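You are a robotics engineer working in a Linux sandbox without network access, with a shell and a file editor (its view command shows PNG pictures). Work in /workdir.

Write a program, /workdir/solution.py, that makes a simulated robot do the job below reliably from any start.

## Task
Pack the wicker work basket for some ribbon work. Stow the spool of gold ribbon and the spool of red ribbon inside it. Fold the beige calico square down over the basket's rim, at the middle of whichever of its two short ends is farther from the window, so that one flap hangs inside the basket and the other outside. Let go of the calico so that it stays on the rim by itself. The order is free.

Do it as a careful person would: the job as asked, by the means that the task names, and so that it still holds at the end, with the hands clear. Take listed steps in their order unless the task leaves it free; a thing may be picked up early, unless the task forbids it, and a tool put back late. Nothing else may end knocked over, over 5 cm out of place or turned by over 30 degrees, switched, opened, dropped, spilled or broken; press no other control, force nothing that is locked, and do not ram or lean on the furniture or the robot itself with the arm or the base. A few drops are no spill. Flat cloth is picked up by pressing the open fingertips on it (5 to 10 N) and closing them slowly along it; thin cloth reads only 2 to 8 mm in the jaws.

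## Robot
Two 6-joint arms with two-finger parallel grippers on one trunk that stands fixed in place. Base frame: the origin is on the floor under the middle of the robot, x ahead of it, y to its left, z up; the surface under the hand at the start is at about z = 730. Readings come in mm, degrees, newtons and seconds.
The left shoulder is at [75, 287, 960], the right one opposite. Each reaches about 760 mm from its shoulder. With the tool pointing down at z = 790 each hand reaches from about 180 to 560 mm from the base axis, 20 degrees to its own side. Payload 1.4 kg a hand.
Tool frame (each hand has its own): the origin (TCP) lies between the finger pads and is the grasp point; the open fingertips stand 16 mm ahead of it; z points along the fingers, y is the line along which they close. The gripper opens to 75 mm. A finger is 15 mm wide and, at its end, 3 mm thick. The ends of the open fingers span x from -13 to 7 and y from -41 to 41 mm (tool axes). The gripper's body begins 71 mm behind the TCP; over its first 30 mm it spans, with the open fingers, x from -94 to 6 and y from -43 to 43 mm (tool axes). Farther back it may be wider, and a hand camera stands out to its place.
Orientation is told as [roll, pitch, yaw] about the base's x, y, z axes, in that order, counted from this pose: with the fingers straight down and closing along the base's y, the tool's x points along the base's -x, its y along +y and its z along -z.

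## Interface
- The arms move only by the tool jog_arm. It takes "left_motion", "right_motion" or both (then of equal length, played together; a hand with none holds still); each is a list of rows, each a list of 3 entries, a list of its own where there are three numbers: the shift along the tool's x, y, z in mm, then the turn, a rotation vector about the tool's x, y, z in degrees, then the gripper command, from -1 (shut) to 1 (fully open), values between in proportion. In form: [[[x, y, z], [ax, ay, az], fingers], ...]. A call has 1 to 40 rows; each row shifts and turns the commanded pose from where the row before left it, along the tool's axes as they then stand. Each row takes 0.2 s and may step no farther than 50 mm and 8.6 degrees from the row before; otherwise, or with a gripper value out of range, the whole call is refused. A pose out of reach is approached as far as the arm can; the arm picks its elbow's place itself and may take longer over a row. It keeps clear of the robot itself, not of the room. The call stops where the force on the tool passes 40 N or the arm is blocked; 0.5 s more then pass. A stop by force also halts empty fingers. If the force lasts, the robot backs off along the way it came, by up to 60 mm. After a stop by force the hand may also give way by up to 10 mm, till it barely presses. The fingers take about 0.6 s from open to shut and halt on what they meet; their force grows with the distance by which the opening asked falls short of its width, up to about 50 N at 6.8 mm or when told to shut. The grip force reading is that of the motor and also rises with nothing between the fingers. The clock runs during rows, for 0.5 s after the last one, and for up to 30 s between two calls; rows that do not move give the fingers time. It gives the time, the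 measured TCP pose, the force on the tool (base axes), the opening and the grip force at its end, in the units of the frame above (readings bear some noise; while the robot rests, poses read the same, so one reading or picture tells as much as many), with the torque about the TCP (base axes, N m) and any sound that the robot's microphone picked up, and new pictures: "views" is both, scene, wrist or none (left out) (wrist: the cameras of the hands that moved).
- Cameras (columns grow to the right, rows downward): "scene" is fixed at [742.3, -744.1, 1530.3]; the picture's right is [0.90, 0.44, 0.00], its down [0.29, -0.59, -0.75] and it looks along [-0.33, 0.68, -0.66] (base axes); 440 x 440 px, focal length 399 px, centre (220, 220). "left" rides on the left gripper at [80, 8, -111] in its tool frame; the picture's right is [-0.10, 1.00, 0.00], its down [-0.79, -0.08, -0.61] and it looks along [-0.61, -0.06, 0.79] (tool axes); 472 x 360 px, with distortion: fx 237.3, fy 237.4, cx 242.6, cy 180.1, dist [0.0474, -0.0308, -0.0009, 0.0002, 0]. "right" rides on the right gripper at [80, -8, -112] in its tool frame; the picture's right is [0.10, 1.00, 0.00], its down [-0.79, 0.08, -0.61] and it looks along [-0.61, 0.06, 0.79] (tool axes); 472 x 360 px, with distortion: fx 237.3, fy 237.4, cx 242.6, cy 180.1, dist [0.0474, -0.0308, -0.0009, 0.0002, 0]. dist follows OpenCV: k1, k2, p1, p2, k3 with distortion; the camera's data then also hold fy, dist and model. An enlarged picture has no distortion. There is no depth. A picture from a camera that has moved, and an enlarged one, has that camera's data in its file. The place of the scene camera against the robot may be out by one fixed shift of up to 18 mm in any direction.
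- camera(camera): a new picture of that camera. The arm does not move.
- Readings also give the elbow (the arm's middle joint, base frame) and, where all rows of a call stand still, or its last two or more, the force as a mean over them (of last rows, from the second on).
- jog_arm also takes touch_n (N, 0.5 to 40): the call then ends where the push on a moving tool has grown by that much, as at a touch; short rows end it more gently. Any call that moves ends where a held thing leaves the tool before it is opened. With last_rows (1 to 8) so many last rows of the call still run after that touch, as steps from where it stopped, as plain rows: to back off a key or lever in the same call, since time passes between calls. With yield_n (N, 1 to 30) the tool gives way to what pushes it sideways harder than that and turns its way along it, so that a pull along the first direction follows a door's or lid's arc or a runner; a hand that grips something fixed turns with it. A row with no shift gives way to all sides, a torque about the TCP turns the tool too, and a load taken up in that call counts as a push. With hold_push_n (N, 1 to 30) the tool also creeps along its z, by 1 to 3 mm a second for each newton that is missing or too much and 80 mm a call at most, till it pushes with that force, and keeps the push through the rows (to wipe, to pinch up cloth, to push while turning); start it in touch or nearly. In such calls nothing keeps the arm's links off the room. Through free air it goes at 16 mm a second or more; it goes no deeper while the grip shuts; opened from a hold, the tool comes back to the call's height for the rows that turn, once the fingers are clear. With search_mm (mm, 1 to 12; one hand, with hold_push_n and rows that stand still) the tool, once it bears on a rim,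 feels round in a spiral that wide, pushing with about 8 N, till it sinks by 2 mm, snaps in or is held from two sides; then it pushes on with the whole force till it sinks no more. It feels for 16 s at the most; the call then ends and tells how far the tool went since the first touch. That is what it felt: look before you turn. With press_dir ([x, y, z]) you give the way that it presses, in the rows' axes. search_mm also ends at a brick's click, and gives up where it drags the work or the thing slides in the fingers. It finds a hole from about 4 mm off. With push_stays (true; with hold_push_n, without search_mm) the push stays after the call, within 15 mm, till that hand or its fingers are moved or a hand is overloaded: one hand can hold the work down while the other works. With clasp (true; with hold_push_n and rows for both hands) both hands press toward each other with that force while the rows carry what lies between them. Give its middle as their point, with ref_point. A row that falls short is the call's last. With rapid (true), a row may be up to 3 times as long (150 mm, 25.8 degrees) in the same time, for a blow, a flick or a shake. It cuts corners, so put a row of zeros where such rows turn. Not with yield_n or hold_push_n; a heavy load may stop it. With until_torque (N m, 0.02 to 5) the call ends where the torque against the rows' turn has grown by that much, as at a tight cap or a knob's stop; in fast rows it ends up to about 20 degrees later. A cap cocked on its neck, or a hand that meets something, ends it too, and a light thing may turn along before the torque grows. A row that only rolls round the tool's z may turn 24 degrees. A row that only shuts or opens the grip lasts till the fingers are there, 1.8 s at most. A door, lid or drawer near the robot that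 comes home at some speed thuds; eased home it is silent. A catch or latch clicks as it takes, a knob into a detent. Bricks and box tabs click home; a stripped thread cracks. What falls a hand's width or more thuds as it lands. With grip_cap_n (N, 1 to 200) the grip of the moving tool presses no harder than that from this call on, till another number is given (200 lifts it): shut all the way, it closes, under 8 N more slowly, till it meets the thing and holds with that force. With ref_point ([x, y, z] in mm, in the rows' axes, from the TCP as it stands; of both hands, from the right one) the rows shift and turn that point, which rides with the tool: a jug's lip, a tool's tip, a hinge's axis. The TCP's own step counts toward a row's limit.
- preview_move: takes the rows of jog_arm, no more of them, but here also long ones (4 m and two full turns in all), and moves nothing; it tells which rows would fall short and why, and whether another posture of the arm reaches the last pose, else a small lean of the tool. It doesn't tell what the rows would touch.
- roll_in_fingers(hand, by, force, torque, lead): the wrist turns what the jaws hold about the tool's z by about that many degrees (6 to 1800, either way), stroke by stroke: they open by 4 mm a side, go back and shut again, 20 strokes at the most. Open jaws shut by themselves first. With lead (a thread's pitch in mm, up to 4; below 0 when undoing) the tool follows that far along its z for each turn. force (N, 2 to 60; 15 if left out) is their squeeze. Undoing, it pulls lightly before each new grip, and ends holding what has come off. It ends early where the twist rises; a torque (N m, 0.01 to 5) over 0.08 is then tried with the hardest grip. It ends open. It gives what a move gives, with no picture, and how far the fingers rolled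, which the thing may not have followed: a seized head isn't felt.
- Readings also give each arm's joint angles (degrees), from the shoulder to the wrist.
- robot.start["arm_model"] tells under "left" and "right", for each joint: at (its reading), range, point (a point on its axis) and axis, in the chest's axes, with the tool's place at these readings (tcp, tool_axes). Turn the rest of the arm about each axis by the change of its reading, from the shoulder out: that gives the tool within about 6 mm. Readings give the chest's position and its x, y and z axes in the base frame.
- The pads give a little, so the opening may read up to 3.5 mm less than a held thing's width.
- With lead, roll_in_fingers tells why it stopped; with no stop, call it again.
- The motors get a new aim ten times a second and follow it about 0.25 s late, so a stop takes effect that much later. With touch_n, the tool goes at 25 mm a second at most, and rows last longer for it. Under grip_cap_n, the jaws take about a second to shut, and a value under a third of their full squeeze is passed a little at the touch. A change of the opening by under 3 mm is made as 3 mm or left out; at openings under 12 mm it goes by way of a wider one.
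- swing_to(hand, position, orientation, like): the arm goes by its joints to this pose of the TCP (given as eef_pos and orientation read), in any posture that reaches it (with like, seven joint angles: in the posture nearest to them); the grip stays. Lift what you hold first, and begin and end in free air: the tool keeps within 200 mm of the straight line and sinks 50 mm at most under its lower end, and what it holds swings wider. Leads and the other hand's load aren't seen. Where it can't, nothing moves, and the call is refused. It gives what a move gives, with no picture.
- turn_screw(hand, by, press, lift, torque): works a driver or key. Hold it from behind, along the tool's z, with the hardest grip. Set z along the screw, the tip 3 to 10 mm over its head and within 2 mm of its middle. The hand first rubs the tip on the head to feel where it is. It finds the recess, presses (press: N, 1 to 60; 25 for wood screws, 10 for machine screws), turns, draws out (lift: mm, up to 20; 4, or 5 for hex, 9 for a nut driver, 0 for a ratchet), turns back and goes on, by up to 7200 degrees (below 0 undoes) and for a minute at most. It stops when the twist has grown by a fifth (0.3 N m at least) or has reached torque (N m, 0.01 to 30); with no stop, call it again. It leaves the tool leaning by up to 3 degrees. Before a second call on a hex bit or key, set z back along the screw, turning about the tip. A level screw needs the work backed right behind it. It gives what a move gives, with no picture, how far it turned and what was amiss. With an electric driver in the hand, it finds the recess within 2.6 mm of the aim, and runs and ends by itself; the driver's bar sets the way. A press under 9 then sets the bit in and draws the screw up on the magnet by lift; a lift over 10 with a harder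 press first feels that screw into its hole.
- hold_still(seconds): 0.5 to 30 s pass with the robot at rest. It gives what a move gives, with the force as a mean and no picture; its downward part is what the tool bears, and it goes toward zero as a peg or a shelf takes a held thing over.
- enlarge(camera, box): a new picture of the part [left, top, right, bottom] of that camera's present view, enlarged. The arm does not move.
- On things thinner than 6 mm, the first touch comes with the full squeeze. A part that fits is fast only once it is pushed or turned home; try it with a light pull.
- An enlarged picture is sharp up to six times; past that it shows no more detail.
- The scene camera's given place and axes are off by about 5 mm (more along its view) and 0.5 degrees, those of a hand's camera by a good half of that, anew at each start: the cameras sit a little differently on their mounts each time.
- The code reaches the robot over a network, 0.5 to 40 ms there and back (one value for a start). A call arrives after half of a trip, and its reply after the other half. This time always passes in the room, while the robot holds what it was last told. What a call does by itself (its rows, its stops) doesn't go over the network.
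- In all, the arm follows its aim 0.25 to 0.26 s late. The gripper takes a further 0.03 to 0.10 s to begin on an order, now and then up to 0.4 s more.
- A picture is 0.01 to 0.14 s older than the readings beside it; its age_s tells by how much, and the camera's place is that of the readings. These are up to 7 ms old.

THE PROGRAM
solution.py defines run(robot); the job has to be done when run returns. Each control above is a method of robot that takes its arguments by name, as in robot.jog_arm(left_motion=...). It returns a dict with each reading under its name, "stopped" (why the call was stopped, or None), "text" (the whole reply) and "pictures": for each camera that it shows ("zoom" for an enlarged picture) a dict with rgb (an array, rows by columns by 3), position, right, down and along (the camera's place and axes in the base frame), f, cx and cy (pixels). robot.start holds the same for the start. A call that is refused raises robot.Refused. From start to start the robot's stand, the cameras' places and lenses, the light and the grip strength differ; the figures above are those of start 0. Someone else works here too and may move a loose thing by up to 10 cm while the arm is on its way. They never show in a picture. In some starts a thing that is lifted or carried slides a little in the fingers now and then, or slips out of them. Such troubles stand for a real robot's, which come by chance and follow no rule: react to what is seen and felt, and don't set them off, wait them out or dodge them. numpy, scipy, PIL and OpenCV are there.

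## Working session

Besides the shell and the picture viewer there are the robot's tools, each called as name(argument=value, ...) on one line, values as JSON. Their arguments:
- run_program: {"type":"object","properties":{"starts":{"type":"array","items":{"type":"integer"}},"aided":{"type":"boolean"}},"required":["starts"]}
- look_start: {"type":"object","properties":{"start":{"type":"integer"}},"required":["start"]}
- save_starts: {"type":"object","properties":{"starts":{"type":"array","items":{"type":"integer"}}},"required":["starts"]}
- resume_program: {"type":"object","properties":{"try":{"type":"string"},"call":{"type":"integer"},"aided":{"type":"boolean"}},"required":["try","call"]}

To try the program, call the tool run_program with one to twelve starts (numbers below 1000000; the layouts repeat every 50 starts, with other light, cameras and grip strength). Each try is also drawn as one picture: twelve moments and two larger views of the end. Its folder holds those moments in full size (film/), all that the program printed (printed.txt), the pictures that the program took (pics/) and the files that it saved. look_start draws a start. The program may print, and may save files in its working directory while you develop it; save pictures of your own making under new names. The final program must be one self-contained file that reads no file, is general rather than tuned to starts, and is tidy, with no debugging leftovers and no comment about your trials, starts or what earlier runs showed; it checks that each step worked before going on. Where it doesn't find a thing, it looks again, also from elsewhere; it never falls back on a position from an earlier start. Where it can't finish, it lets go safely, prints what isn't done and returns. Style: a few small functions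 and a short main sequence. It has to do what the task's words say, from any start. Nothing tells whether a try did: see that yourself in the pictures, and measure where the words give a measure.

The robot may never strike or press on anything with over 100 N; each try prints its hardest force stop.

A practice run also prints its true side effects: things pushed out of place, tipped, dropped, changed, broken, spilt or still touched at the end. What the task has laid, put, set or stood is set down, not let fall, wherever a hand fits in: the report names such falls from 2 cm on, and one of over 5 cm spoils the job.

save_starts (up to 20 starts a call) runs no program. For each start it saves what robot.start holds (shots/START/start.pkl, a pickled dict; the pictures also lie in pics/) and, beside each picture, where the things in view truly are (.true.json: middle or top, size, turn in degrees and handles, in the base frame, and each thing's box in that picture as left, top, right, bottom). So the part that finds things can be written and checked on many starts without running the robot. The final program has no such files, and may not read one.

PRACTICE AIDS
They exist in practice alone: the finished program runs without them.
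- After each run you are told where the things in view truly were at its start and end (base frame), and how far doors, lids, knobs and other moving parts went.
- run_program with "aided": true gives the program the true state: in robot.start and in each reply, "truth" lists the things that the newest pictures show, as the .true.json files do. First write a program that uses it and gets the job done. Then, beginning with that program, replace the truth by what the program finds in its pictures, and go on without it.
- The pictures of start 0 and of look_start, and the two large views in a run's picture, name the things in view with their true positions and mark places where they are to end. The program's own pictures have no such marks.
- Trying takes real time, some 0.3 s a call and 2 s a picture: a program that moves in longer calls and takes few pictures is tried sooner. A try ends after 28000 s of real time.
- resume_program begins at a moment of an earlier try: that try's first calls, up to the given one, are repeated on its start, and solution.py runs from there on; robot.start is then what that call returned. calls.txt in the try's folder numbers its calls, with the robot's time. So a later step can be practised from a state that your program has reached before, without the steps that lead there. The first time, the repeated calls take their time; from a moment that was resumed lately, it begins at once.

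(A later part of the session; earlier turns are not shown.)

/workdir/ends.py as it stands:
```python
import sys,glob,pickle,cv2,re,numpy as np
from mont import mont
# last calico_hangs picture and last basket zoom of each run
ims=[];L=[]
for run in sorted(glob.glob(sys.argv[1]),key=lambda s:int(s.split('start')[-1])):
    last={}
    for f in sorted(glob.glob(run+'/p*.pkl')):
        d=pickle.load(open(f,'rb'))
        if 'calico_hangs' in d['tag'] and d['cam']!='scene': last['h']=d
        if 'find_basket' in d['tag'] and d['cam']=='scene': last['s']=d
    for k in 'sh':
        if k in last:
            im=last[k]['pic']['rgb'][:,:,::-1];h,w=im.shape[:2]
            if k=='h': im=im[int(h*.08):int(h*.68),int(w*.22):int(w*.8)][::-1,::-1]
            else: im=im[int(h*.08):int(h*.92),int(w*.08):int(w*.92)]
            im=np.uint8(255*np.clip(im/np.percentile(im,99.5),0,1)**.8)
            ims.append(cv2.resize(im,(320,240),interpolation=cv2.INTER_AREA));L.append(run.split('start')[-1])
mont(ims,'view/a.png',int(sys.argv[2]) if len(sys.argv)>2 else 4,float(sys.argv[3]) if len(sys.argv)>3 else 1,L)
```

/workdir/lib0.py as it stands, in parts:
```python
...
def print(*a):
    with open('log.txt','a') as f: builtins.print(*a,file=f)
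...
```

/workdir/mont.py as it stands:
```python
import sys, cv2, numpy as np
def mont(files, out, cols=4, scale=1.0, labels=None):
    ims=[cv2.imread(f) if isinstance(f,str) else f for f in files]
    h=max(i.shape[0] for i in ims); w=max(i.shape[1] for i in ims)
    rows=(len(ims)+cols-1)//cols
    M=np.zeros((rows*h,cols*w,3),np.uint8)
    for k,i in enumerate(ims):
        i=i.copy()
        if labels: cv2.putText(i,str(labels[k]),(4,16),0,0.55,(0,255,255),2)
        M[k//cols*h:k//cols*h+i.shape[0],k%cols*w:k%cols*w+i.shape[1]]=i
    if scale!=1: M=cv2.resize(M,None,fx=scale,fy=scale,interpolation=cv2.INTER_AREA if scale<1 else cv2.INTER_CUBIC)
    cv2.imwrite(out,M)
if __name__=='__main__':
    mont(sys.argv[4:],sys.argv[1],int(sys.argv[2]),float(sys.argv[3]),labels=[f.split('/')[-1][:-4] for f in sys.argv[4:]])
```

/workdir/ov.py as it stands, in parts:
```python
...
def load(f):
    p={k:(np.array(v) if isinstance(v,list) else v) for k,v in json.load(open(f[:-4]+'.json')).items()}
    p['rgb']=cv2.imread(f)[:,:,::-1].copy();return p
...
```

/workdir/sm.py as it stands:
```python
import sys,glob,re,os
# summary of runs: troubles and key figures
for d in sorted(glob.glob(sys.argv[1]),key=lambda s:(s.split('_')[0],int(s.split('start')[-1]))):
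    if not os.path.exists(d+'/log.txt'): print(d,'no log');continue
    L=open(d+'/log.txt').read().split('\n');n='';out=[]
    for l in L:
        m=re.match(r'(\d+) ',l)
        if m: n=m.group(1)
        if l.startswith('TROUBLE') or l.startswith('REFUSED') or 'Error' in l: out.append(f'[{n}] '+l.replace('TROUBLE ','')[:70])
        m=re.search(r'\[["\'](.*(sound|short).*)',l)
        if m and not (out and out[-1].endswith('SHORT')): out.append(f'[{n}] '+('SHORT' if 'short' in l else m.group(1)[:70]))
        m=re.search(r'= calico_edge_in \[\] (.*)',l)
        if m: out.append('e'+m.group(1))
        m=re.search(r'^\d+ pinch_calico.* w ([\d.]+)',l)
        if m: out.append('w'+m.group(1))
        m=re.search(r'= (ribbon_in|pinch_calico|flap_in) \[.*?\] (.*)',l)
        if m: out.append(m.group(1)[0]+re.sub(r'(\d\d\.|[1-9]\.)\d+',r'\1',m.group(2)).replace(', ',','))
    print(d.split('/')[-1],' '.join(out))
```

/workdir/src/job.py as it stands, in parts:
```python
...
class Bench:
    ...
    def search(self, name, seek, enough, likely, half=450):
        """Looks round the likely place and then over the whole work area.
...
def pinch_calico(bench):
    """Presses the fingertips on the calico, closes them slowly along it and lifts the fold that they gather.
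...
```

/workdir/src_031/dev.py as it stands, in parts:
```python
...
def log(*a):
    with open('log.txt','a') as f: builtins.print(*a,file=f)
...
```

```bash
cd /workdir && python3 sm.py 'runs/032_*'; python3 ends.py 'runs/032_*' 4 1.1; grep -n "place_spool\|TROUBLE" runs/032_start50/log.txt | grep -v " pic " | cut -c1-230 | head -50
```

```text
032_start50 e50 e45 w1.8 e46 p156 f54. [52] the calico does not hang on the rim f52. [82] the calico is not to be seen f52. e66 e66 w20.1 [106] stopped in row 16 (left hand): the force on the tool passed its limit  f52. e65 e64 w0.0 e-30 [135] the pinch took no cloth f56. r[0.754,-2.] r[0.709,36.] [204] the spool is not ahead of the jaws r[0.901,-4.] f78.
032_start51 e44 w1.5 e48 p158 f108. r[0.844,-2.] r[0.914,-2.] f94.
032_start52 e43 w1.9 e14 p124 f104. r[0.816,0.0] r[0.771,-2.] [110] the jaws did not take the spool r[0.905,-2.] f106.
032_start53 e44 w1.4 e33 p143 f146. r[0.791,0.0] r[0.918,-2.] f178.
032_start54 e45 w1.6 e57 p167 f92. r[0.806,0.0] r[0.719,12.] [110] the jaws did not take the spool r[0.873,-6.] f96.
032_start55 e44 w1.5 e57 p167 f128. r[0.782,0.0] r[0.899,-2.] f112.
82:TROUBLE the calico does not hang on the rim
129:TROUBLE the calico is not to be seen
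166:TROUBLE stopped in row 16 (left hand): the force on the tool passed its limit at 40 N (the readings are from after the stop); the commanded pose is now the measured one
209:TROUBLE the pinch took no cloth
273:179 move<arrive<place_spool<stow_spool r t 262.8 n 18 [479.0, 102.6, 926.6] [-0.9, -38.2, 44.4] F [-2.9, -2.1, -0.1] w 67.2 14.5 q [44, 47, 0, 55, 39, 90, 0]  
274:180 move<arrive<place_spool<stow_spool r t 263.9 n 2 [479.7, 104.7, 910.8] [-0.5, -36.8, 44.3] F [1.6, 2.0, -0.9] w 67.2 14.8 q [44, 50, 0, 53, 39, 90, 0]  
275:181 move<place_spool<stow_spool<attempt r t 268.1 n 18 [477.8, 104.2, 913.3] [-0.1, -37.2, 44.0] F [-2.6, -3.3, 0.2] w 67.2 13.9 q [44, 48, 0, 55, 38, 90, 0]  
278:183 move<arrive<place_spool<stow_spool r t 270.3 n 8 [481.4, 109.9, 826.8] [0.0, -32.0, 44.0] F [-1.9, -2.7, 1.2] w 67.2 14.5 q [44, 59, 0, 52, 35, 90, 0]  
279:184 move<arrive<place_spool<stow_spool r t 271.8 n 5 [484.6, 111.9, 803.1] [0.0, -32.9, 43.9] F [-2.8, -1.7, 1.3] w 67.2 14.5 q [44, 61, 0, 55, 30, 90, 0]  
280:185 move<arrive<place_spool<stow_spool r t 272.6 n 1 [486.7, 113.4, 802.7] [0.2, -33.5, 43.7] F [-5.8, -6.2, 1.7] w 67.2 13.7 q [44, 61, 0, 55, 29, 90, 0]  
281:186 move<arrive<place_spool<stow_spool r t 273.5 n 2 [487.1, 113.4, 802.2] [0.0, -33.6, 43.8] F [-4.9, -4.6, 1.6] w 67.2 14.3 q [44, 61, 0, 55, 29, 90, 0]  
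282:187 move<arrive<place_spool<stow_spool r t 274.5 n 2 [486.3, 114.7, 802.4] [0.5, -34.1, 43.8] F [9.1, 9.3, 2.5] w 67.2 13.9 q [44, 61, 0, 56, 28, 89, 0]  
283:188 fingers<place_spool<stow_spool<attempt r t 275.6 n 3 [477.3, 106.8, 794.3] [0.6, -31.1, 43.9] F [1.2, 0.8, 2.4] w 75.0 0.0 q [44, 61, 0, 56, 30, 89, 0]  
284:189 move<place_spool<stow_spool<attempt r t 278.4 n 11 [450.4, 76.3, 865.5] [-0.4, -28.7, 43.9] F [1.4, 0.3, -2.1] w 75.0 0.1 q [44, 48, 0, 64, 38, 90, 0]  
287:191 move<park<place_spool<stow_spool r t 279.9 n 4 [445.9, 72.2, 926.0] [-0.4, -28.2, 44.0] F [0.2, -1.3, -1.8] w 75.0 0.0 q [44, 45, 0, 54, 51, 90, 0]  
288:192 move<travel<park<place_spool r t 284.1 n 18 [188.6, -542.7, 999.7] [1.1, -1.0, -20.1] F [-3.2, 4.8, -4.4] w 75.0 0.1 q [-57, 7, 0, 91, 80, 88, -37]  
311:TROUBLE the spool is not ahead of the jaws
343:224 move<arrive<place_spool<stow_spool r t 323.2 n 14 [407.1, 43.0, 916.8] [-0.7, -34.6, 60.4] F [6.2, 5.4, -1.4] w 67.2 13.7 q [42, 28, 0, 87, 30, 80, -14]  
346:226 move<arrive<place_spool<stow_spool r t 325.4 n 8 [408.6, 49.5, 837.6] [-0.7, -34.6, 60.6] F [0.9, -0.3, 0.8] w 67.2 13.7 q [43, 35, 0, 95, 15, 80, -14]  
347:227 move<arrive<place_spool<stow_spool r t 326.3 n 2 [406.3, 48.2, 826.1] [-0.1, -34.0, 60.4] F [-3.3, -2.9, 2.6] w 67.2 13.1 q [43, 36, 0, 96, 14, 80, -14]  
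348:228 move<arrive<place_spool<stow_spool r t 327.9 n 5 [411.1, 52.1, 804.6] [-0.6, -35.1, 60.4] F [0.3, -0.9, 2.9] w 67.2 13.5 q [43, 39, 0, 97, 9, 80, -14]  
349:229 move<arrive<place_spool<stow_spool r t 328.8 n 2 [412.6, 51.9, 804.4] [-0.6, -35.5, 60.4] F [0.2, -0.4, 3.1] w 67.2 13.6 q [43, 39, 0, 97, 8, 80, -14]  
350:230 move<arrive<place_spool<stow_spool r t 329.8 n 2 [411.9, 52.4, 804.0] [-0.5, -35.5, 60.2] F [0.3, -0.1, 5.0] w 67.2 13.0 q [43, 39, 0, 98, 8, 80, -14]  
351:231 move<arrive<place_spool<stow_spool r t 330.7 n 2 [411.4, 52.6, 803.9] [-0.5, -35.5, 60.3] F [1.7, 0.7, 4.3] w 67.2 13.9 q [43, 39, 0, 98, 8, 80, -14]  
352:232 fingers<place_spool<stow_spool<attempt r t 332.1 n 3 [402.1, 44.3, 795.0] [0.3, -33.1, 59.9] F [-1.0, -0.7, 2.9] w 75.0 0.0 q [43, 39, 0, 99, 9, 80, -14]  
353:233 move<place_spool<stow_spool<attempt r t 334.8 n 11 [383.8, 11.8, 869.3] [1.0, -30.8, 59.0] F [2.2, 3.1, -0.8] w 75.0 0.0 q [41, 26, 0, 100, 24, 80, -14]  
356:235 move<park<place_spool<stow_spool r t 336.4 n 4 [381.3, 7.5, 925.4] [1.3, -29.9, 58.9] F [-1.2, 0.6, -1.9] w 75.0 0.1 q [41, 22, 0, 92, 36, 80, -15]  
357:236 move<travel<park<place_spool r t 340.3 n 17 [196.9, -545.2, 996.4] [1.3, -0.6, -20.0] F [1.5, -0.1, 0.2] w 75.0 0.1 q [-56, 9, 0, 90, 80, 88, -36]  
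```

View /workdir/view/a.png

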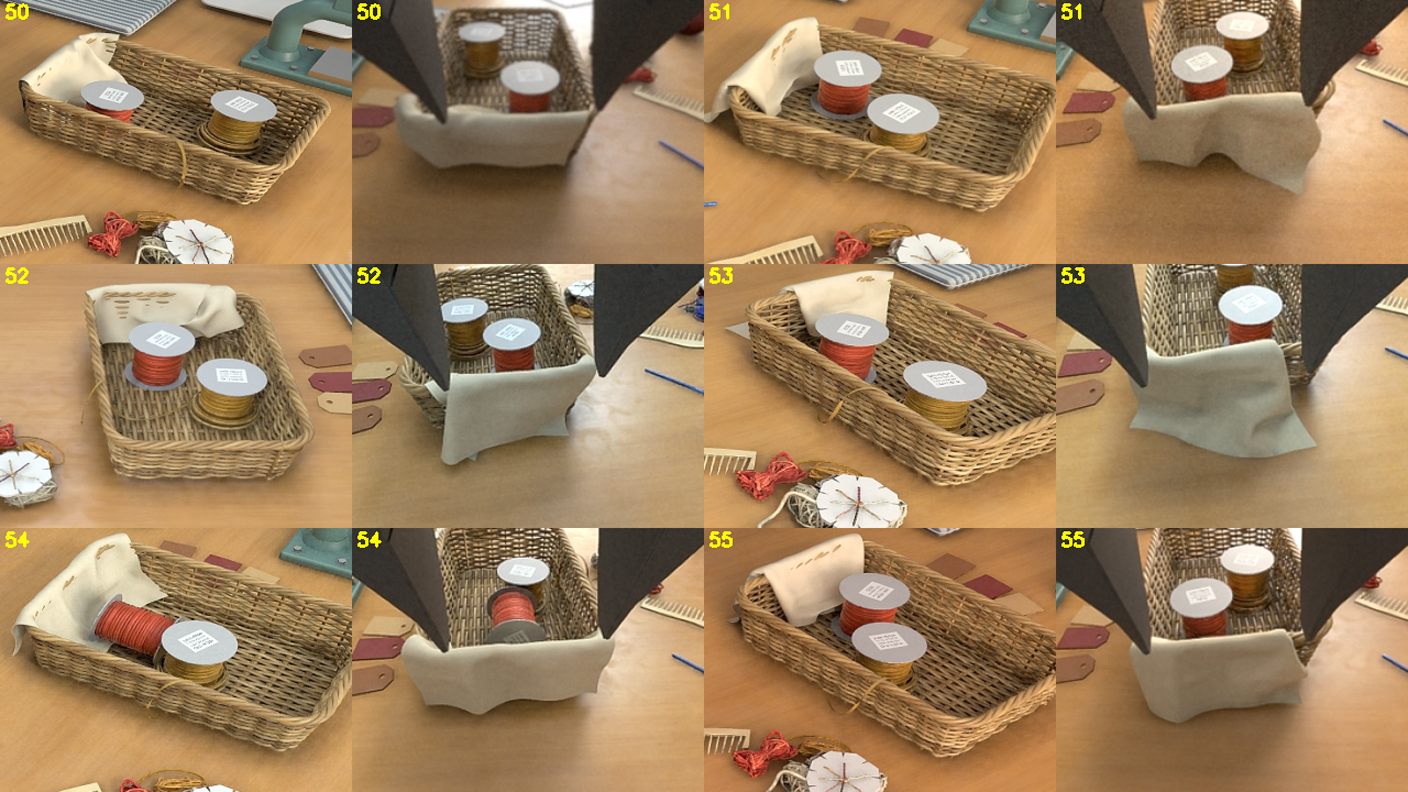

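```bash
cd /workdir && sed -n '/pick_spool.*red\|spool_in \[.red/,$p' runs/032_start54/log.txt | grep -n "" | sed -n '60,200p' | grep -v "travel\| pic .* scene" | cut -c1-200 | tail -75; cat pk.py | head -30
```

```text
107:89 move<arrive<place_spool<stow_spool r t 135.3 n 5 [494.0, 93.7, 789.1] [-0.4, -32.8, 57.3] F [0.3, -0.7, 2.0] w 67.0 14.9 q [40, 61, 0, 57, 28, 81, -13]  
108:90 move<arrive<place_spool<stow_spool r t 136.0 n 1 [496.0, 94.4, 788.4] [-0.4, -33.4, 57.3] F [-4.5, -4.1, 2.7] w 67.0 14.8 q [40, 61, 0, 58, 27, 81, -13]  
109:91 move<arrive<place_spool<stow_spool r t 136.9 n 2 [495.6, 93.7, 788.4] [-0.5, -33.8, 57.0] F [5.8, 4.7, 1.6] w 67.0 15.4 q [40, 61, 0, 59, 26, 81, -13]  
110:92 move<arrive<place_spool<stow_spool r t 137.8 n 1 [492.3, 92.0, 788.3] [0.0, -32.7, 56.9] F [1.2, 1.4, 2.8] w 67.0 15.2 q [40, 61, 0, 58, 28, 81, -13]  
111:93 fingers<place_spool<stow_spool<attempt r t 139.1 n 3 [485.0, 85.1, 777.5] [0.8, -30.1, 56.4] F [-2.1, -1.6, 1.6] w 75.0 0.0 q [40, 62, 0, 58, 30, 81, -13]  
112:94 move<place_spool<stow_spool<attempt r t 141.8 n 11 [467.9, 55.6, 856.6] [0.3, -30.3, 56.5] F [6.2, 4.4, 0.2] w 75.0 0.0 q [39, 47, 0, 68, 35, 81, -14]  
113:95    pic 37 right picture<place_spool<stow_spool<attempt
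114:      = flange_in [] [0.834, [495.3, 89.6, 798.2]]
115:96 move<park<place_spool<stow_spool r t 143.3 n 4 [465.0, 53.1, 927.2] [0.6, -29.3, 56.4] F [-2.4, -2.7, -2.1] w 75.0 0.1 q [39, 46, 0, 54, 51, 81, -14]  
118:      = spool_in ['red'] [0.808, [644.0, -38.0, 765.0], [0.0, 0.0, 1.0]]
120:      = spool_in ['red'] [0.817, [644.0, -40.0, 765.0], [0.0, 0.0, 1.0]]
122:      = basket_in [] [0.67, [481.0, 117.7, 820.0], (481, 117, 'yaw', -1.1)]
124:      = basket_in [] [0.704, [482.5, 117.3, 820.0], (482, 117, 'yaw', -1.0)]
125:      = place_for_packing ['red'] (482, 117, 'yaw', -1.0)
127:103 move<sight_spool<pick_spool<g r t 154.5 n 4 [603.1, -58.3, 859.9] [0.2, -37.7, 23.8] F [-8.4, -3.8, -0.3] w 75.0 0.1 q [23, 53, 0, 58, 29, 89, 0]  
128:104    pic 42 right picture<sight_spool<pick_spool<g<stow_spool
129:      = spool_in ['red'] [0.537, [628.0, -48.0, 765.0], [0.0, 0.0, 1.0]]
130:      = flange_in [] [0.747, [645.2, -40.6, 787.0]]
131:105 move<sight_spool<pick_spool<g r t 155.4 n 1 [607.3, -57.7, 851.4] [-0.1, -39.2, 23.9] F [4.6, 2.4, 1.4] w 75.0 0.1 q [23, 54, 0, 61, 25, 90, 0]  
132:106    pic 43 right picture<sight_spool<pick_spool<g<stow_spool
133:      = spool_in ['red'] [0.516, [625.2, -48.6, 765.0], [0.0, 0.0, 1.0]]
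134:      = flange_in [] [0.731, [645.7, -40.9, 787.3]]
135:107 move<arrive<pick_spool<g r t 157.9 n 9 [605.1, -58.5, 776.7] [-0.1, -43.9, 23.8] F [-1.1, -0.8, 2.3] w 75.0 0.0 q [23, 57, 0, 76, 3, 90, 0]  
136:108    pic 44 right picture<pick_spool<g<stow_spool<attempt
137:      = ribbon_in ['red'] [0.719, 12.0]
138:109 move<arrive<pick_spool<g r t 159.7 n 6 [643.1, -42.6, 775.1] [-0.1, -44.1, 23.8] F [-10.8, -5.0, 2.3] w 75.0 0.1 q [23, 67, 0, 55, 12, 90, 0]  
139:110 fingers<pick_spool<g<stow_spool r t 165.6 n 5 [643.1, -42.3, 774.9] [-0.2, -44.1, 24.1] F [-5.2, -2.3, 1.2] w 0.0 43.9 q [23, 67, 0, 55, 12, 90, 0]  
140:TROUBLE the jaws did not take the spool
141:111 fingers<withdraw<attempt r t 166.9 n 2 [643.1, -42.6, 774.9] [-0.2, -44.1, 24.0] F [-1.5, -0.4, 1.0] w 75.0 0.0 q [23, 67, 0, 55, 12, 90, 0]  
142:112 move<park<withdraw<attempt r t 169.0 n 8 [618.7, -54.1, 911.2] [-0.1, -42.7, 24.0] F [0.6, 0.8, -2.2] w 75.0 0.0 q [23, 51, 0, 53, 32, 90, 0]  
145:      = spool_in ['red'] [0.843, [677.7, -2.9, 765.0], [0.0, 0.0, 1.0]]
147:      = spool_in ['red'] [0.827, [677.7, -2.9, 765.0], [0.0, 0.0, 1.0]]
149:      = basket_in [] [0.668, [481.0, 118.0, 820.0], (481, 118, 'yaw', -0.9)]
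151:      = basket_in [] [0.706, [482.6, 117.4, 820.0], (482, 117, 'yaw', -0.9)]
152:      = place_for_packing ['red'] (482, 117, 'yaw', -0.9)
154:119 move<sight_spool<pick_spool<g r t 180.3 n 4 [606.6, -47.8, 859.4] [0.1, -37.6, 35.8] F [-0.5, -1.8, 1.7] w 75.0 0.1 q [23, 57, 0, 52, 33, 82, -9]  
155:120    pic 49 right picture<sight_spool<pick_spool<g<stow_spool
156:      = spool_in ['red'] [0.508, [655.7, -14.9, 765.0], [0.0, 0.0, 1.0]]
157:      = flange_in [] [0.671, [679.8, 0.2, 784.8]]
158:121 move<sight_spool<pick_spool<g r t 181.3 n 2 [609.9, -42.6, 843.1] [0.1, -37.4, 35.9] F [-7.3, -3.9, -0.6] w 75.0 0.2 q [23, 59, 0, 51, 32, 82, -9]  
159:122    pic 50 right picture<sight_spool<pick_spool<g<stow_spool
160:      = spool_in ['red'] [0.465, [649.8, -19.8, 765.0], [0.0, 0.0, 1.0]]
161:      = flange_in [] [0.635, [679.6, 0.3, 785.0]]
162:123 move<arrive<pick_spool<g r t 184.8 n 13 [649.1, -21.2, 776.1] [-1.5, -60.7, 36.8] F [1.0, 0.5, 0.6] w 75.0 0.2 q [23, 64, 0, 73, -18, 79, -6]  
163:124 move<arrive<pick_spool<g r t 185.6 n 1 [648.8, -22.3, 775.6] [-0.3, -60.5, 35.8] F [-3.1, -0.7, -1.4] w 75.0 0.1 q [22, 64, 0, 73, -17, 79, -6]  
164:125    pic 51 right picture<pick_spool<g<stow_spool<attempt
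165:      = ribbon_in ['red'] [0.873, -6.0]
166:126 move<arrive<pick_spool<g r t 187.1 n 5 [681.3, -3.0, 776.3] [0.3, -60.5, 35.8] F [-9.8, -4.7, 2.5] w 75.0 0.1 q [23, 73, 0, 53, -7, 78, -6]  
167:127 move<arrive<pick_spool<g r t 187.8 n 1 [682.2, -0.9, 775.5] [0.1, -59.8, 35.8] F [-6.9, -3.6, 2.4] w 74.8 0.1 q [23, 74, 0, 51, -5, 79, -6]  
168:128 fingers<pick_spool<g<stow_spool r t 189.9 n 5 [681.5, 1.5, 775.8] [0.2, -59.6, 35.6] F [1.2, -0.1, 1.5] w 67.6 15.9 q [23, 74, 0, 51, -4, 79, -6]  
169:129 move<pick_spool<g<stow_spool r t 192.2 n 9 [662.9, -6.9, 866.0] [1.3, -56.9, 34.6] F [-0.4, -0.2, -2.7] w 67.6 15.1 q [23, 60, 0, 55, 7, 79, -6]  
170:      = pick_spool ['red'] [('right', 36, 60, 0, True), [1.9, 3.2, -15.0]]
172:      = bare 0.0
173:131 move<arrive<place_spool<stow_spool r t 196.2 n 17 [409.9, 142.7, 913.2] [-0.5, -35.5, 37.2] F [-0.6, -1.8, -1.8] w 67.6 16.0 q [53, 46, 0, 58, 40, 99, 13]  
174:132 move<arrive<place_spool<stow_spool r t 197.5 n 3 [410.5, 145.2, 897.1] [-0.6, -32.8, 36.9] F [-8.9, -12.0, -2.9] w 67.6 15.8 q [53, 50, 0, 53, 44, 99, 14]  
176:      = bare 0.0
177:134 move<arrive<place_spool<stow_spool r t 199.6 n 8 [414.3, 149.6, 813.5] [0.2, -32.9, 36.1] F [-4.2, -3.9, 1.0] w 67.6 15.3 q [53, 56, 0, 63, 29, 99, 14]  
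178:135 move<arrive<place_spool<stow_spool r t 200.3 n 1 [415.2, 148.3, 809.9] [0.0, -32.9, 36.5] F [0.0, 0.3, -0.2] w 67.6 15.6 q [53, 56, 0, 63, 28, 98, 14]  
179:136 move<arrive<place_spool<stow_spool r t 201.8 n 5 [419.8, 155.5, 796.7] [1.1, -35.8, 35.9] F [-0.2, -1.1, 3.3] w 67.6 15.9 q [53, 56, 0, 66, 21, 99, 14]  
180:137 move<arrive<place_spool<stow_spool r t 203.0 n 3 [420.6, 157.3, 795.9] [0.9, -35.9, 36.1] F [-6.5, -9.3, 7.0] w 67.6 15.5 q [53, 57, 0, 66, 21, 99, 14]  
181:138 move<arrive<place_spool<stow_spool r t 204.3 n 3 [423.5, 157.6, 795.0] [1.1, -36.5, 35.6] F [-6.5, -7.0, 7.3] w 67.6 15.7 q [53, 57, 0, 66, 20, 99, 14]  
182:139 move<arrive<place_spool<stow_spool r t 205.4 n 3 [423.6, 157.2, 794.7] [1.2, -36.4, 35.6] F [0.3, 0.9, 9.3] w 67.6 15.7 q [53, 57, 0, 66, 20, 99, 14]  
183:140 fingers<place_spool<stow_spool<attempt r t 206.5 n 3 [405.4, 132.3, 761.1] [-1.0, -28.9, 36.4] F [0.2, -0.6, 3.1] w 74.6 0.1 q [52, 59, 0, 67, 25, 98, 14]  
184:141 move<place_spool<stow_spool<attempt r t 209.6 n 13 [377.2, 116.6, 842.0] [-1.3, -28.0, 38.1] F [4.4, 4.6, -1.6] w 74.6 0.2 q [54, 46, 0, 73, 34, 98, 14]  
185:142    pic 54 right picture<place_spool<stow_spool<attempt
186:      = flange_in [] [0.749, [398.3, 122.7, 801.1]]
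187:143 move<park<place_spool<stow_spool r t 211.3 n 5 [373.5, 113.7, 923.9] [-1.5, -26.8, 38.3] F [-2.8, -6.0, -3.8] w 74.6 0.0 q [54, 43, 0, 58, 52, 98, 14]  
190:      = basket_in [] [0.629, [475.2, 117.4, 820.0], (475, 117, 'yaw', 1.9)]
192:      = basket_in [] [0.658, [476.4, 117.4, 820.0], (476, 117, 'yaw', 1.6)]
194:148 move<arrive<slide_basket<return_basket l t 221.2 n 6 [331.5, 111.7, 865.9] [16.6, -0.6, -88.5] F [0.1, -1.0, 1.9] w 64.2 0.1 q [45, 14, 0, 117, 36, 101, -43]  
196:      = bare 0.0
197:150 move<arrive<slide_basket<return_basket l t 222.9 n 6 [334.0, 114.5, 814.7] [17.6, -0.1, -88.4] F [-2.3, 1.7, 5.6] w 64.2 0.0 q [45, 20, 0, 123, 24, 102, -44]  
198:151 move<arrive<slide_basket<return_basket l t 223.8 n 2 [333.3, 113.6, 813.8] [17.6, 0.0, -88.5] F [-4.4, 4.4, 9.7] w 64.4 0.2 q [45, 20, 0, 123, 24, 102, -43]  
199:152 move<arrive<slide_basket<return_basket l t 224.5 n 1 [333.1, 113.2, 813.4] [17.7, 0.5, -88.5] F [-3.5, 4.1, 11.4] w 64.4 0.1 q [46, 21, 0, 122, 24, 103, -43]  
200:153 move<arrive<slide_basket<return_basket l t 225.2 n 1 [333.1, 112.8, 813.0] [17.8, 0.6, -88.1] F [-2.9, 2.6, 12.2] w 64.4 1.0 q [46, 21, 0, 122, 24, 103, -43]  
import sys,pickle,glob,cv2
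from mont import mont
def show(run,nums,out='view/a.png',cols=4,scale=1.0):
    ims=[];L=[]
    for n in nums:
        d=pickle.load(open(f'{run}/p{n:03d}.pkl','rb'));im=d['pic']['rgb'][:,:,::-1].copy()
        if im.shape[0]>360: im=cv2.resize(im,None,fx=360/im.shape[0],fy=360/im.shape[0],interpolation=cv2.INTER_AREA)
        if im.shape[1]>472: im=cv2.resize(im,None,fx=472/im.shape[1],fy=472/im.shape[1],interpolation=cv2.INTER_AREA)
        ims.append(im);L.append(f"{n} {d['tag'][:30]}")
    mont(ims,out,cols,scale,L)
if __name__=='__main__': show(sys.argv[1],[int(a) for a in sys.argv[4:]],cols=int(sys.argv[2]),scale=float(sys.argv[3]))
```

```bash
cd /workdir && sed -n '28,84p' runs/032_start50/log.txt | grep -v " pic " | cut -c1-200; cat > bal.py <<'EOF'
import sys,glob,pickle,re,numpy as np
for d in sorted(sum([glob.glob(a) for a in sys.argv[1:]],[])):
    L=open(d+'/log.txt').read()
    fl=re.findall(r'= flap_in \[\] ([\d.]+)',L); tail=re.findall(r'= pinch_calico \[\] (\d+)',L); w=re.findall(r'move<pinch_calico.*n 4 .* w ([\d.]+)',L)
    k=int(re.search(r'pic (\d+) left picture<calico_hangs',L)[1])
    cal=bas=None
    for n in (k,k-1,k-2,k-3):
        t=pickle.load(open(f'{d}/p{n:03d}.pkl','rb')).get('truth') or []
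        if isinstance(t,dict): t=sum(t.values(),[])
        for o in t:
            if o['name']=='calico square' and cal is None: cal=o
            if o['name']=='work basket' and bas is None: bas=o
    if cal is None or bas is None: print(d,'?');continue
    b=np.array(bas['centre']);c=np.array(cal['corners']);m=np.array(cal['centre'])
    out=[(820-p[2])+max(0,(b[0]-150-p[0])-10)*(p[2]<735) for p in c[:2]]
    print(d[5:],'bx',b[0],'by',b[1],'tail',tail[:1],'w',w[:1],'f',fl[:1],'bal',m[0]-b[0]+143,'side',m[1]-b[1],'z',m[2],'outer',out,'inner z',c[2:,2].tolist())
EOF
python3 bal.py 'runs/029_*' 'runs/03*'
```

```text
      = spool_in ['red'] [0.734, [642.0, -92.0, 765.0], [0.0, 0.0, 1.0]]
      = spool_in ['red'] [0.831, [640.0, -88.0, 765.0], [0.0, 0.0, 1.0]]
      = basket_in [] [0.821, [703.5, 56.0, 820.0], (703, 56, 'yaw', 1.1)]
      = basket_in [] [0.876, [704.6, 55.1, 820.0], (704, 55, 'yaw', 0.7)]
20 move<travel<find_window<hang_calico l t 19.9 n 14 [471.0, 224.6, 1179.9] [-1.8, -79.3, -8.7] F [0.7, 0.6, 1.2] w 75.0 0.2 q [10, -16, 0, 108, 9, 89, 0]  
      = window_in [] [0.063, -20.947]
22 move<travel<park<find_window l t 23.3 n 14 [193.9, 544.9, 997.1] [-0.7, -1.1, 20.5] F [0.2, 0.5, -0.5] w 75.0 0.0 q [-56, 8, 0, 91, 79, 88, -36]  
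      = calico_in [] [0.967, [407.6, 97.3, 730.0], (9194, 3)]
      = calico_in [] [0.932, [408.6, 96.6, 730.0], (8861, 3)]
      = bare 0.0
26 move<travel<hover_over_calico<pinch_calico l t 27.2 n 16 [461.8, 116.9, 879.5] [-3.3, 0.3, -89.1] F [-10.8, 6.0, -2.1] w 75.0 0.0 q [28, 50, 0, 55, 77, 88, -60]  
27 move<arrive<hover_over_calico<pinch_calico l t 29.4 n 8 [469.4, 113.8, 769.2] [-6.3, 0.5, -89.6] F [-4.8, 2.5, 0.6] w 75.0 0.0 q [28, 62, 0, 59, 64, 87, -61]  
      = calico_edge_in [] 50
29 move<arrive<hover_over_calico<pinch_calico l t 30.2 n 1 [474.3, 115.1, 768.0] [-5.9, -0.3, -89.4] F [-6.4, 1.7, 1.2] w 75.0 0.1 q [27, 62, 0, 58, 64, 87, -61]  
      = calico_edge_in [] 45
      = bare 0.0
32 move<pinch_calico<g<hang_calico l t 31.4 n 3 [477.1, 113.8, 752.4] [-5.2, -0.6, -89.3] F [-0.7, 0.3, 1.2] w 75.0 0.1 q [27, 63, 0, 59, 61, 87, -61]  
33 fingers<pinch_calico<g<hang_calico l t 33.4 n 7 [477.7, 113.3, 750.4] [-4.7, -0.6, -89.0] F [1.4, -1.8, 6.2] w 74.7 0.1 q [27, 63, 0, 59, 60, 87, -61]  
34 pinch_calico<g<hang_calico<attempt l t 42.1 n 23 [486.5, 112.7, 748.2] [-2.5, -0.3, -89.0] F [3.5, -2.3, 11.7] w 1.8 49.8 q [27, 64, 0, 59, 58, 88, -61]  
      = calico_edge_in [] 46
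36 move<pinch_calico<g<hang_calico l t 43.5 n 4 [470.7, 117.6, 753.2] [-6.6, 0.6, -89.0] F [2.5, -1.6, -3.8] w 1.8 50.4 q [27, 64, 0, 59, 62, 87, -61]  
      = pinch_calico [] 156
37 move<fold_over_rim<hang_calico<attempt l t 46.0 n 9 [476.7, 72.2, 877.4] [4.1, -0.7, -89.4] F [-5.1, 5.0, -2.4] w 1.8 49.9 q [33, 52, 0, 51, 71, 91, -55]  
      = bare 0.001
39 move<fold_over_rim<hang_calico<attempt l t 48.6 n 10 [590.3, 66.9, 942.1] [37.5, -1.1, -89.6] F [3.4, -3.0, 2.5] w 1.8 49.5 q [32, 48, 0, 55, 43, 108, -62]  
40 move<arrive<fold_over_rim<hang_calico l t 50.3 n 6 [598.4, 74.7, 885.7] [34.0, 0.9, -88.8] F [-12.0, 7.2, -1.6] w 1.8 49.9 q [31, 54, 0, 54, 41, 108, -62]  
41 move<arrive<fold_over_rim<hang_calico l t 53.3 n 12 [621.2, 71.6, 806.2] [34.9, 0.0, -89.5] F [0.6, -1.0, 0.9] w 1.8 49.8 q [30, 65, 0, 53, 30, 107, -63]  
42 move<arrive<fold_over_rim<hang_calico l t 54.0 n 1 [618.1, 72.2, 800.7] [33.6, 0.0, -89.1] F [3.1, -2.9, -0.1] w 1.8 50.7 q [30, 65, 0, 53, 31, 106, -63]  
43 fingers<fold_over_rim<hang_calico<attempt l t 55.2 n 2 [621.6, 71.3, 802.7] [34.5, -0.3, -89.3] F [0.8, -0.3, 0.0] w 19.8 0.0 q [30, 65, 0, 53, 30, 106, -63]  
44 move<fold_over_rim<hang_calico<attempt l t 57.7 n 10 [612.7, 75.2, 892.6] [37.4, 0.4, -89.1] F [9.7, -6.5, 0.7] w 19.8 0.1 q [31, 55, 0, 54, 37, 109, -64]  
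45 move<park<hang_calico<attempt l t 58.7 n 2 [601.7, 77.9, 929.9] [37.7, 0.4, -89.4] F [1.1, 0.1, -1.3] w 19.8 0.2 q [31, 50, 0, 54, 41, 109, -64]  
46 move<travel<park<hang_calico l t 63.0 n 19 [187.4, 543.8, 1004.0] [-0.2, -0.7, 19.9] F [-3.5, -5.5, -4.0] w 75.0 0.0 q [-57, 7, 0, 90, 81, 89, -37]  
      = basket_in [] [0.704, [703.0, 55.6, 820.0], (702, 55, 'yaw', 1.3)]
      = basket_in [] [0.734, [703.6, 55.5, 820.0], (703, 55, 'yaw', 0.8)]
50 move<travel<calico_hangs<g l t 67.2 n 16 [471.0, 56.9, 926.0] [-0.3, -15.2, 0.9] F [-6.8, 5.1, -2.7] w 75.0 0.0 q [30, 45, 0, 52, 68, 97, 30]  
      = flap_in [] 54.0
52 move<travel<park<calico_hangs l t 70.8 n 15 [191.3, 542.1, 997.6] [0.0, -0.4, 20.3] F [-2.9, -4.2, -3.1] w 75.0 0.0 q [-56, 8, 0, 92, 79, 89, -36]  
      = calico_hangs [] False
TROUBLE the calico does not hang on the rim
      = basket_in [] [0.704, [703.1, 56.1, 820.0], (703, 56, 'yaw', 1.4)]
029_start29 bx 655.0 by 160.0 tail ['160'] w ['1.7'] f ['114.0'] bal 21.0 side 5.0 z 784.0 outer [np.float64(81.0), np.float64(78.0)] inner z [773.0, 816.0]
029_start37 bx 605.0 by 160.0 tail ['163'] w ['1.5'] f ['116.0'] bal 4.0 side 10.0 z 784.0 outer [np.float64(80.0), np.float64(76.0)] inner z [761.0, 731.0]
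029_start38 bx 705.0 by 110.0 tail ['162'] w ['1.4'] f ['150.0'] bal 6.0 side 15.0 z 783.0 outer [np.float64(78.0), np.float64(8.0)] inner z [796.0, 757.0]
029_start39 bx 655.0 by 160.0 tail ['148'] w ['1.5'] f ['118.0'] bal 1.0 side 17.0 z 786.0 outer [np.float64(82.0), np.float64(72.0)] inner z [761.0, 731.0]
029_start40 bx 655.0 by 60.0 tail ['158'] w ['1.9'] f ['100.0'] bal 18.0 side 11.0 z 786.0 outer [np.float64(78.0), np.float64(37.0)] inner z [780.0, 815.0]
029_start41 bx 605.0 by 160.0 tail ['177'] w ['1.5'] f ['146.0'] bal 4.0 side 23.0 z 781.0 outer [np.float64(61.0), np.float64(89.0)] inner z [731.0, 769.0]
029_start42 bx 703.0 by 110.0 tail ['173'] w ['1.7'] f ['100.0'] bal 9.0 side 15.0 z 781.0 outer [np.float64(72.0), np.float64(30.0)] inner z [731.0, 751.0]
029_start43 bx 655.0 by 160.0 tail ['147'] w ['1.4'] f ['124.0'] bal 1.0 side 23.0 z 785.0 outer [np.float64(61.0), np.float64(65.0)] inner z [731.0, 747.0]
030_start44 bx 605.0 by 160.0 tail ['152'] w ['1.6'] f ['132.0'] bal 5.0 side 19.0 z 786.0 outer [np.float64(70.0), np.float64(54.0)] inner z [731.0, 779.0]
030_start45 bx 705.0 by 110.0 tail ['152'] w ['1.8'] f ['172.0'] bal 12.0 side 4.0 z 784.0 outer [np.float64(76.0), np.float64(74.0)] inner z [772.0, 814.0]
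030_start46 bx 655.0 by 160.0 tail ['150'] w ['1.8'] f ['108.0'] bal 9.0 side 24.0 z 784.0 outer [np.float64(73.0), np.float64(79.0)] inner z [731.0, 780.0]
030_start47 bx 655.0 by 160.0 tail ['181'] w ['1.6'] f ['178.0'] bal 12.0 side 16.0 z 782.0 outer [np.float64(33.0), np.float64(30.0)] inner z [731.0, 741.0]
031_start47 bx 655.0 by 160.0 tail ['181'] w ['1.6'] f ['168.0'] bal 10.0 side 14.0 z 783.0 outer [np.float64(74.0), np.float64(35.0)] inner z [790.0, 799.0]
031_start48 bx 655.0 by 160.0 tail ['149'] w ['1.8'] f ['106.0'] bal 14.0 side 26.0 z 786.0 outer [np.float64(81.0), np.float64(22.0)] inner z [735.0, 773.0]
031_start49 bx 655.0 by 160.0 tail ['160'] w ['1.6'] f ['116.0'] bal 3.0 side 25.0 z 786.0 outer [np.float64(82.0), np.float64(26.0)] inner z [764.0, 731.0]
031_start50 bx 705.0 by 60.0 tail ['155'] w ['6.0'] f ['126.0'] bal 6.0 side 1.0 z 788.0 outer [np.float64(53.0), np.float64(49.0)] inner z [739.0, 739.0]
032_start50 bx 705.0 by 60.0 tail ['156'] w ['1.8'] f ['54.0'] bal 21.0 side 2.0 z 783.0 outer [np.float64(79.0), np.float64(5.0)] inner z [778.0, 767.0]
032_start51 bx 655.0 by 110.0 tail ['158'] w ['1.5'] f ['108.0'] bal 8.0 side 22.0 z 784.0 outer [np.float64(71.0), np.float64(28.0)] inner z [731.0, 792.0]
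032_start52 bx 653.0 by 59.0 tail ['124'] w ['1.9'] f ['104.0'] bal 4.0 side -1.0 z 787.0 outer [np.float64(14.0), np.float64(41.0)] inner z [749.0, 812.0]
032_start53 bx 605.0 by 160.0 tail ['143'] w ['1.4'] f ['146.0'] bal -1.0 side 28.0 z 782.0 outer [np.float64(69.0), np.float64(89.0)] inner z [732.0, 732.0]
032_start54 bx 705.0 by 110.0 tail ['167'] w ['1.6'] f ['92.0'] bal 14.0 side 11.0 z 781.0 outer [np.float64(65.0), np.float64(28.0)] inner z [814.0, 805.0]
032_start55 bx 655.0 by 160.0 tail ['167'] w ['1.5'] f ['128.0'] bal 2.0 side 21.0 z 783.0 outer [np.float64(66.0), np.float64(64.0)] inner z [746.0, 731.0]
```

```bash
cd /workdir && cat > bal2.py <<'EOF'
import sys,glob,pickle,re,numpy as np,ast
rows=[]
for d in sorted(sum([glob.glob(a) for a in sys.argv[1:]],[])):
    L=open(d+'/log.txt').read()
    fl=float(re.findall(r'= flap_in \[\] ([\d.]+)',L)[0]); tail=int(re.findall(r'= pinch_calico \[\] (\d+)',L)[0])
    k=int(re.search(r'pic (\d+) left picture<calico_hangs',L)[1])
    cal=bas=None
    for n in (k,k-1,k-2,k-3):
        t=pickle.load(open(f'{d}/p{n:03d}.pkl','rb')).get('truth') or []
        for o in t:
            if o['name']=='calico square' and cal is None: cal=o
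            if o['name']=='work basket' and bas is None: bas=o
    b=np.array(bas['centre']);m=np.array(cal['centre'])
    P=[]
    for l in L[:L.index('calico_hangs')].split('\n'):
        q=re.search(r'fold_over_rim.* l t \S+ n (\d+) (\[.*?\]) (\[.*?\])',l)
        if q and 'move<' in l and int(q[1])>3:
            p=np.array(ast.literal_eval(q[2]));t=np.radians(ast.literal_eval(q[3])[0])
            P.append((round(p[0]+16*np.sin(t)-b[0]+143),round(p[2]-16*np.cos(t)-820),round(np.degrees(t))))
    r=np.clip(tail-88,42,70)
    print(d[5:],int(b[0]),int(b[1]),'tail',tail,'r',r,'f',int(fl),'bal',int(m[0]-b[0]+143),'side',int(m[1]-b[1]),P[1:-1],'left',tail-int(np.hypot(*P[1][:2])))
EOF
python3 bal2.py 'runs/029_*' 'runs/03*'
```

```text
029_start29 655 160 tail 160 r 70 f 114 bal 21 side 5 [(43, 92, 14), (53, 57, 13), (71, -40, 11)] left 59
029_start37 605 160 tail 163 r 70 f 116 bal 4 side 10 [(36, 94, 3), (49, 45, 9), (63, -38, 10)] left 63
029_start38 705 110 tail 162 r 70 f 150 bal 6 side 15 [(37, 99, 27), (51, 60, 27), (66, -41, 24)] left 57
029_start39 655 160 tail 148 r 60 f 118 bal 1 side 17 [(35, 82, 12), (51, 47, 11), (62, -34, 11)] left 59
029_start40 655 60 tail 158 r 70 f 100 bal 18 side 11 [(41, 93, 24), (57, 59, 24), (72, -39, 22)] left 57
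029_start41 605 160 tail 177 r 70 f 146 bal 4 side 23 [(39, 92, 2), (52, 48, 10), (66, -33, 11)] left 78
029_start42 703 110 tail 173 r 70 f 100 bal 9 side 15 [(38, 108, 30), (48, 53, 27), (68, -35, 26)] left 59
029_start43 655 160 tail 147 r 59 f 124 bal 1 side 23 [(30, 82, 10), (40, 50, 10), (45, -53, 8)] left 60
030_start44 605 160 tail 152 r 64 f 132 bal 5 side 19 [(31, 87, 1), (45, 41, 9), (58, -32, 11)] left 60
030_start45 705 110 tail 152 r 64 f 172 bal 12 side 4 [(33, 100, 28), (43, 54, 26), (60, -38, 24)] left 47
030_start46 655 160 tail 150 r 62 f 108 bal 9 side 24 [(45, 85, 13), (57, 53, 14), (66, -39, 10)] left 54
030_start47 655 160 tail 181 r 70 f 178 bal 12 side 16 [(43, 94, 14), (55, 57, 13), (68, -45, 10)] left 78
031_start47 655 160 tail 181 r 70 f 168 bal 10 side 14 [(39, 88, 13), (55, 61, 14), (67, -44, 10)] left 85
031_start48 655 160 tail 149 r 61 f 106 bal 14 side 26 [(34, 83, 10), (45, 53, 11), (48, -53, 8)] left 60
031_start49 655 160 tail 160 r 70 f 116 bal 3 side 25 [(30, 90, 11), (41, 58, 10), (57, -49, 10)] left 66
031_start50 705 60 tail 155 r 67 f 126 bal 6 side 1 [(37, 106, 36), (45, 53, 34), (68, -27, 35)] left 43
032_start50 705 60 tail 156 r 68 f 54 bal 21 side 2 [(38, 109, 38), (45, 52, 34), (68, -27, 35)] left 41
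032_start51 655 110 tail 158 r 70 f 108 bal 8 side 22 [(35, 91, 17), (43, 58, 16), (61, -39, 13)] left 61
032_start52 653 59 tail 124 r 42 f 104 bal 4 side -1 [(3, 57, 14), (26, -20, 13)] left 67
032_start53 605 160 tail 143 r 55 f 146 bal -1 side 28 [(41, 78, 1), (21, 38, 6), (50, -26, 11)] left 55
032_start54 705 110 tail 167 r 70 f 92 bal 14 side 11 [(38, 101, 29), (52, 55, 28), (68, -38, 27)] left 60
032_start55 655 160 tail 167 r 70 f 128 bal 2 side 21 [(34, 90, 12), (51, 57, 12), (64, -44, 11)] left 71
```

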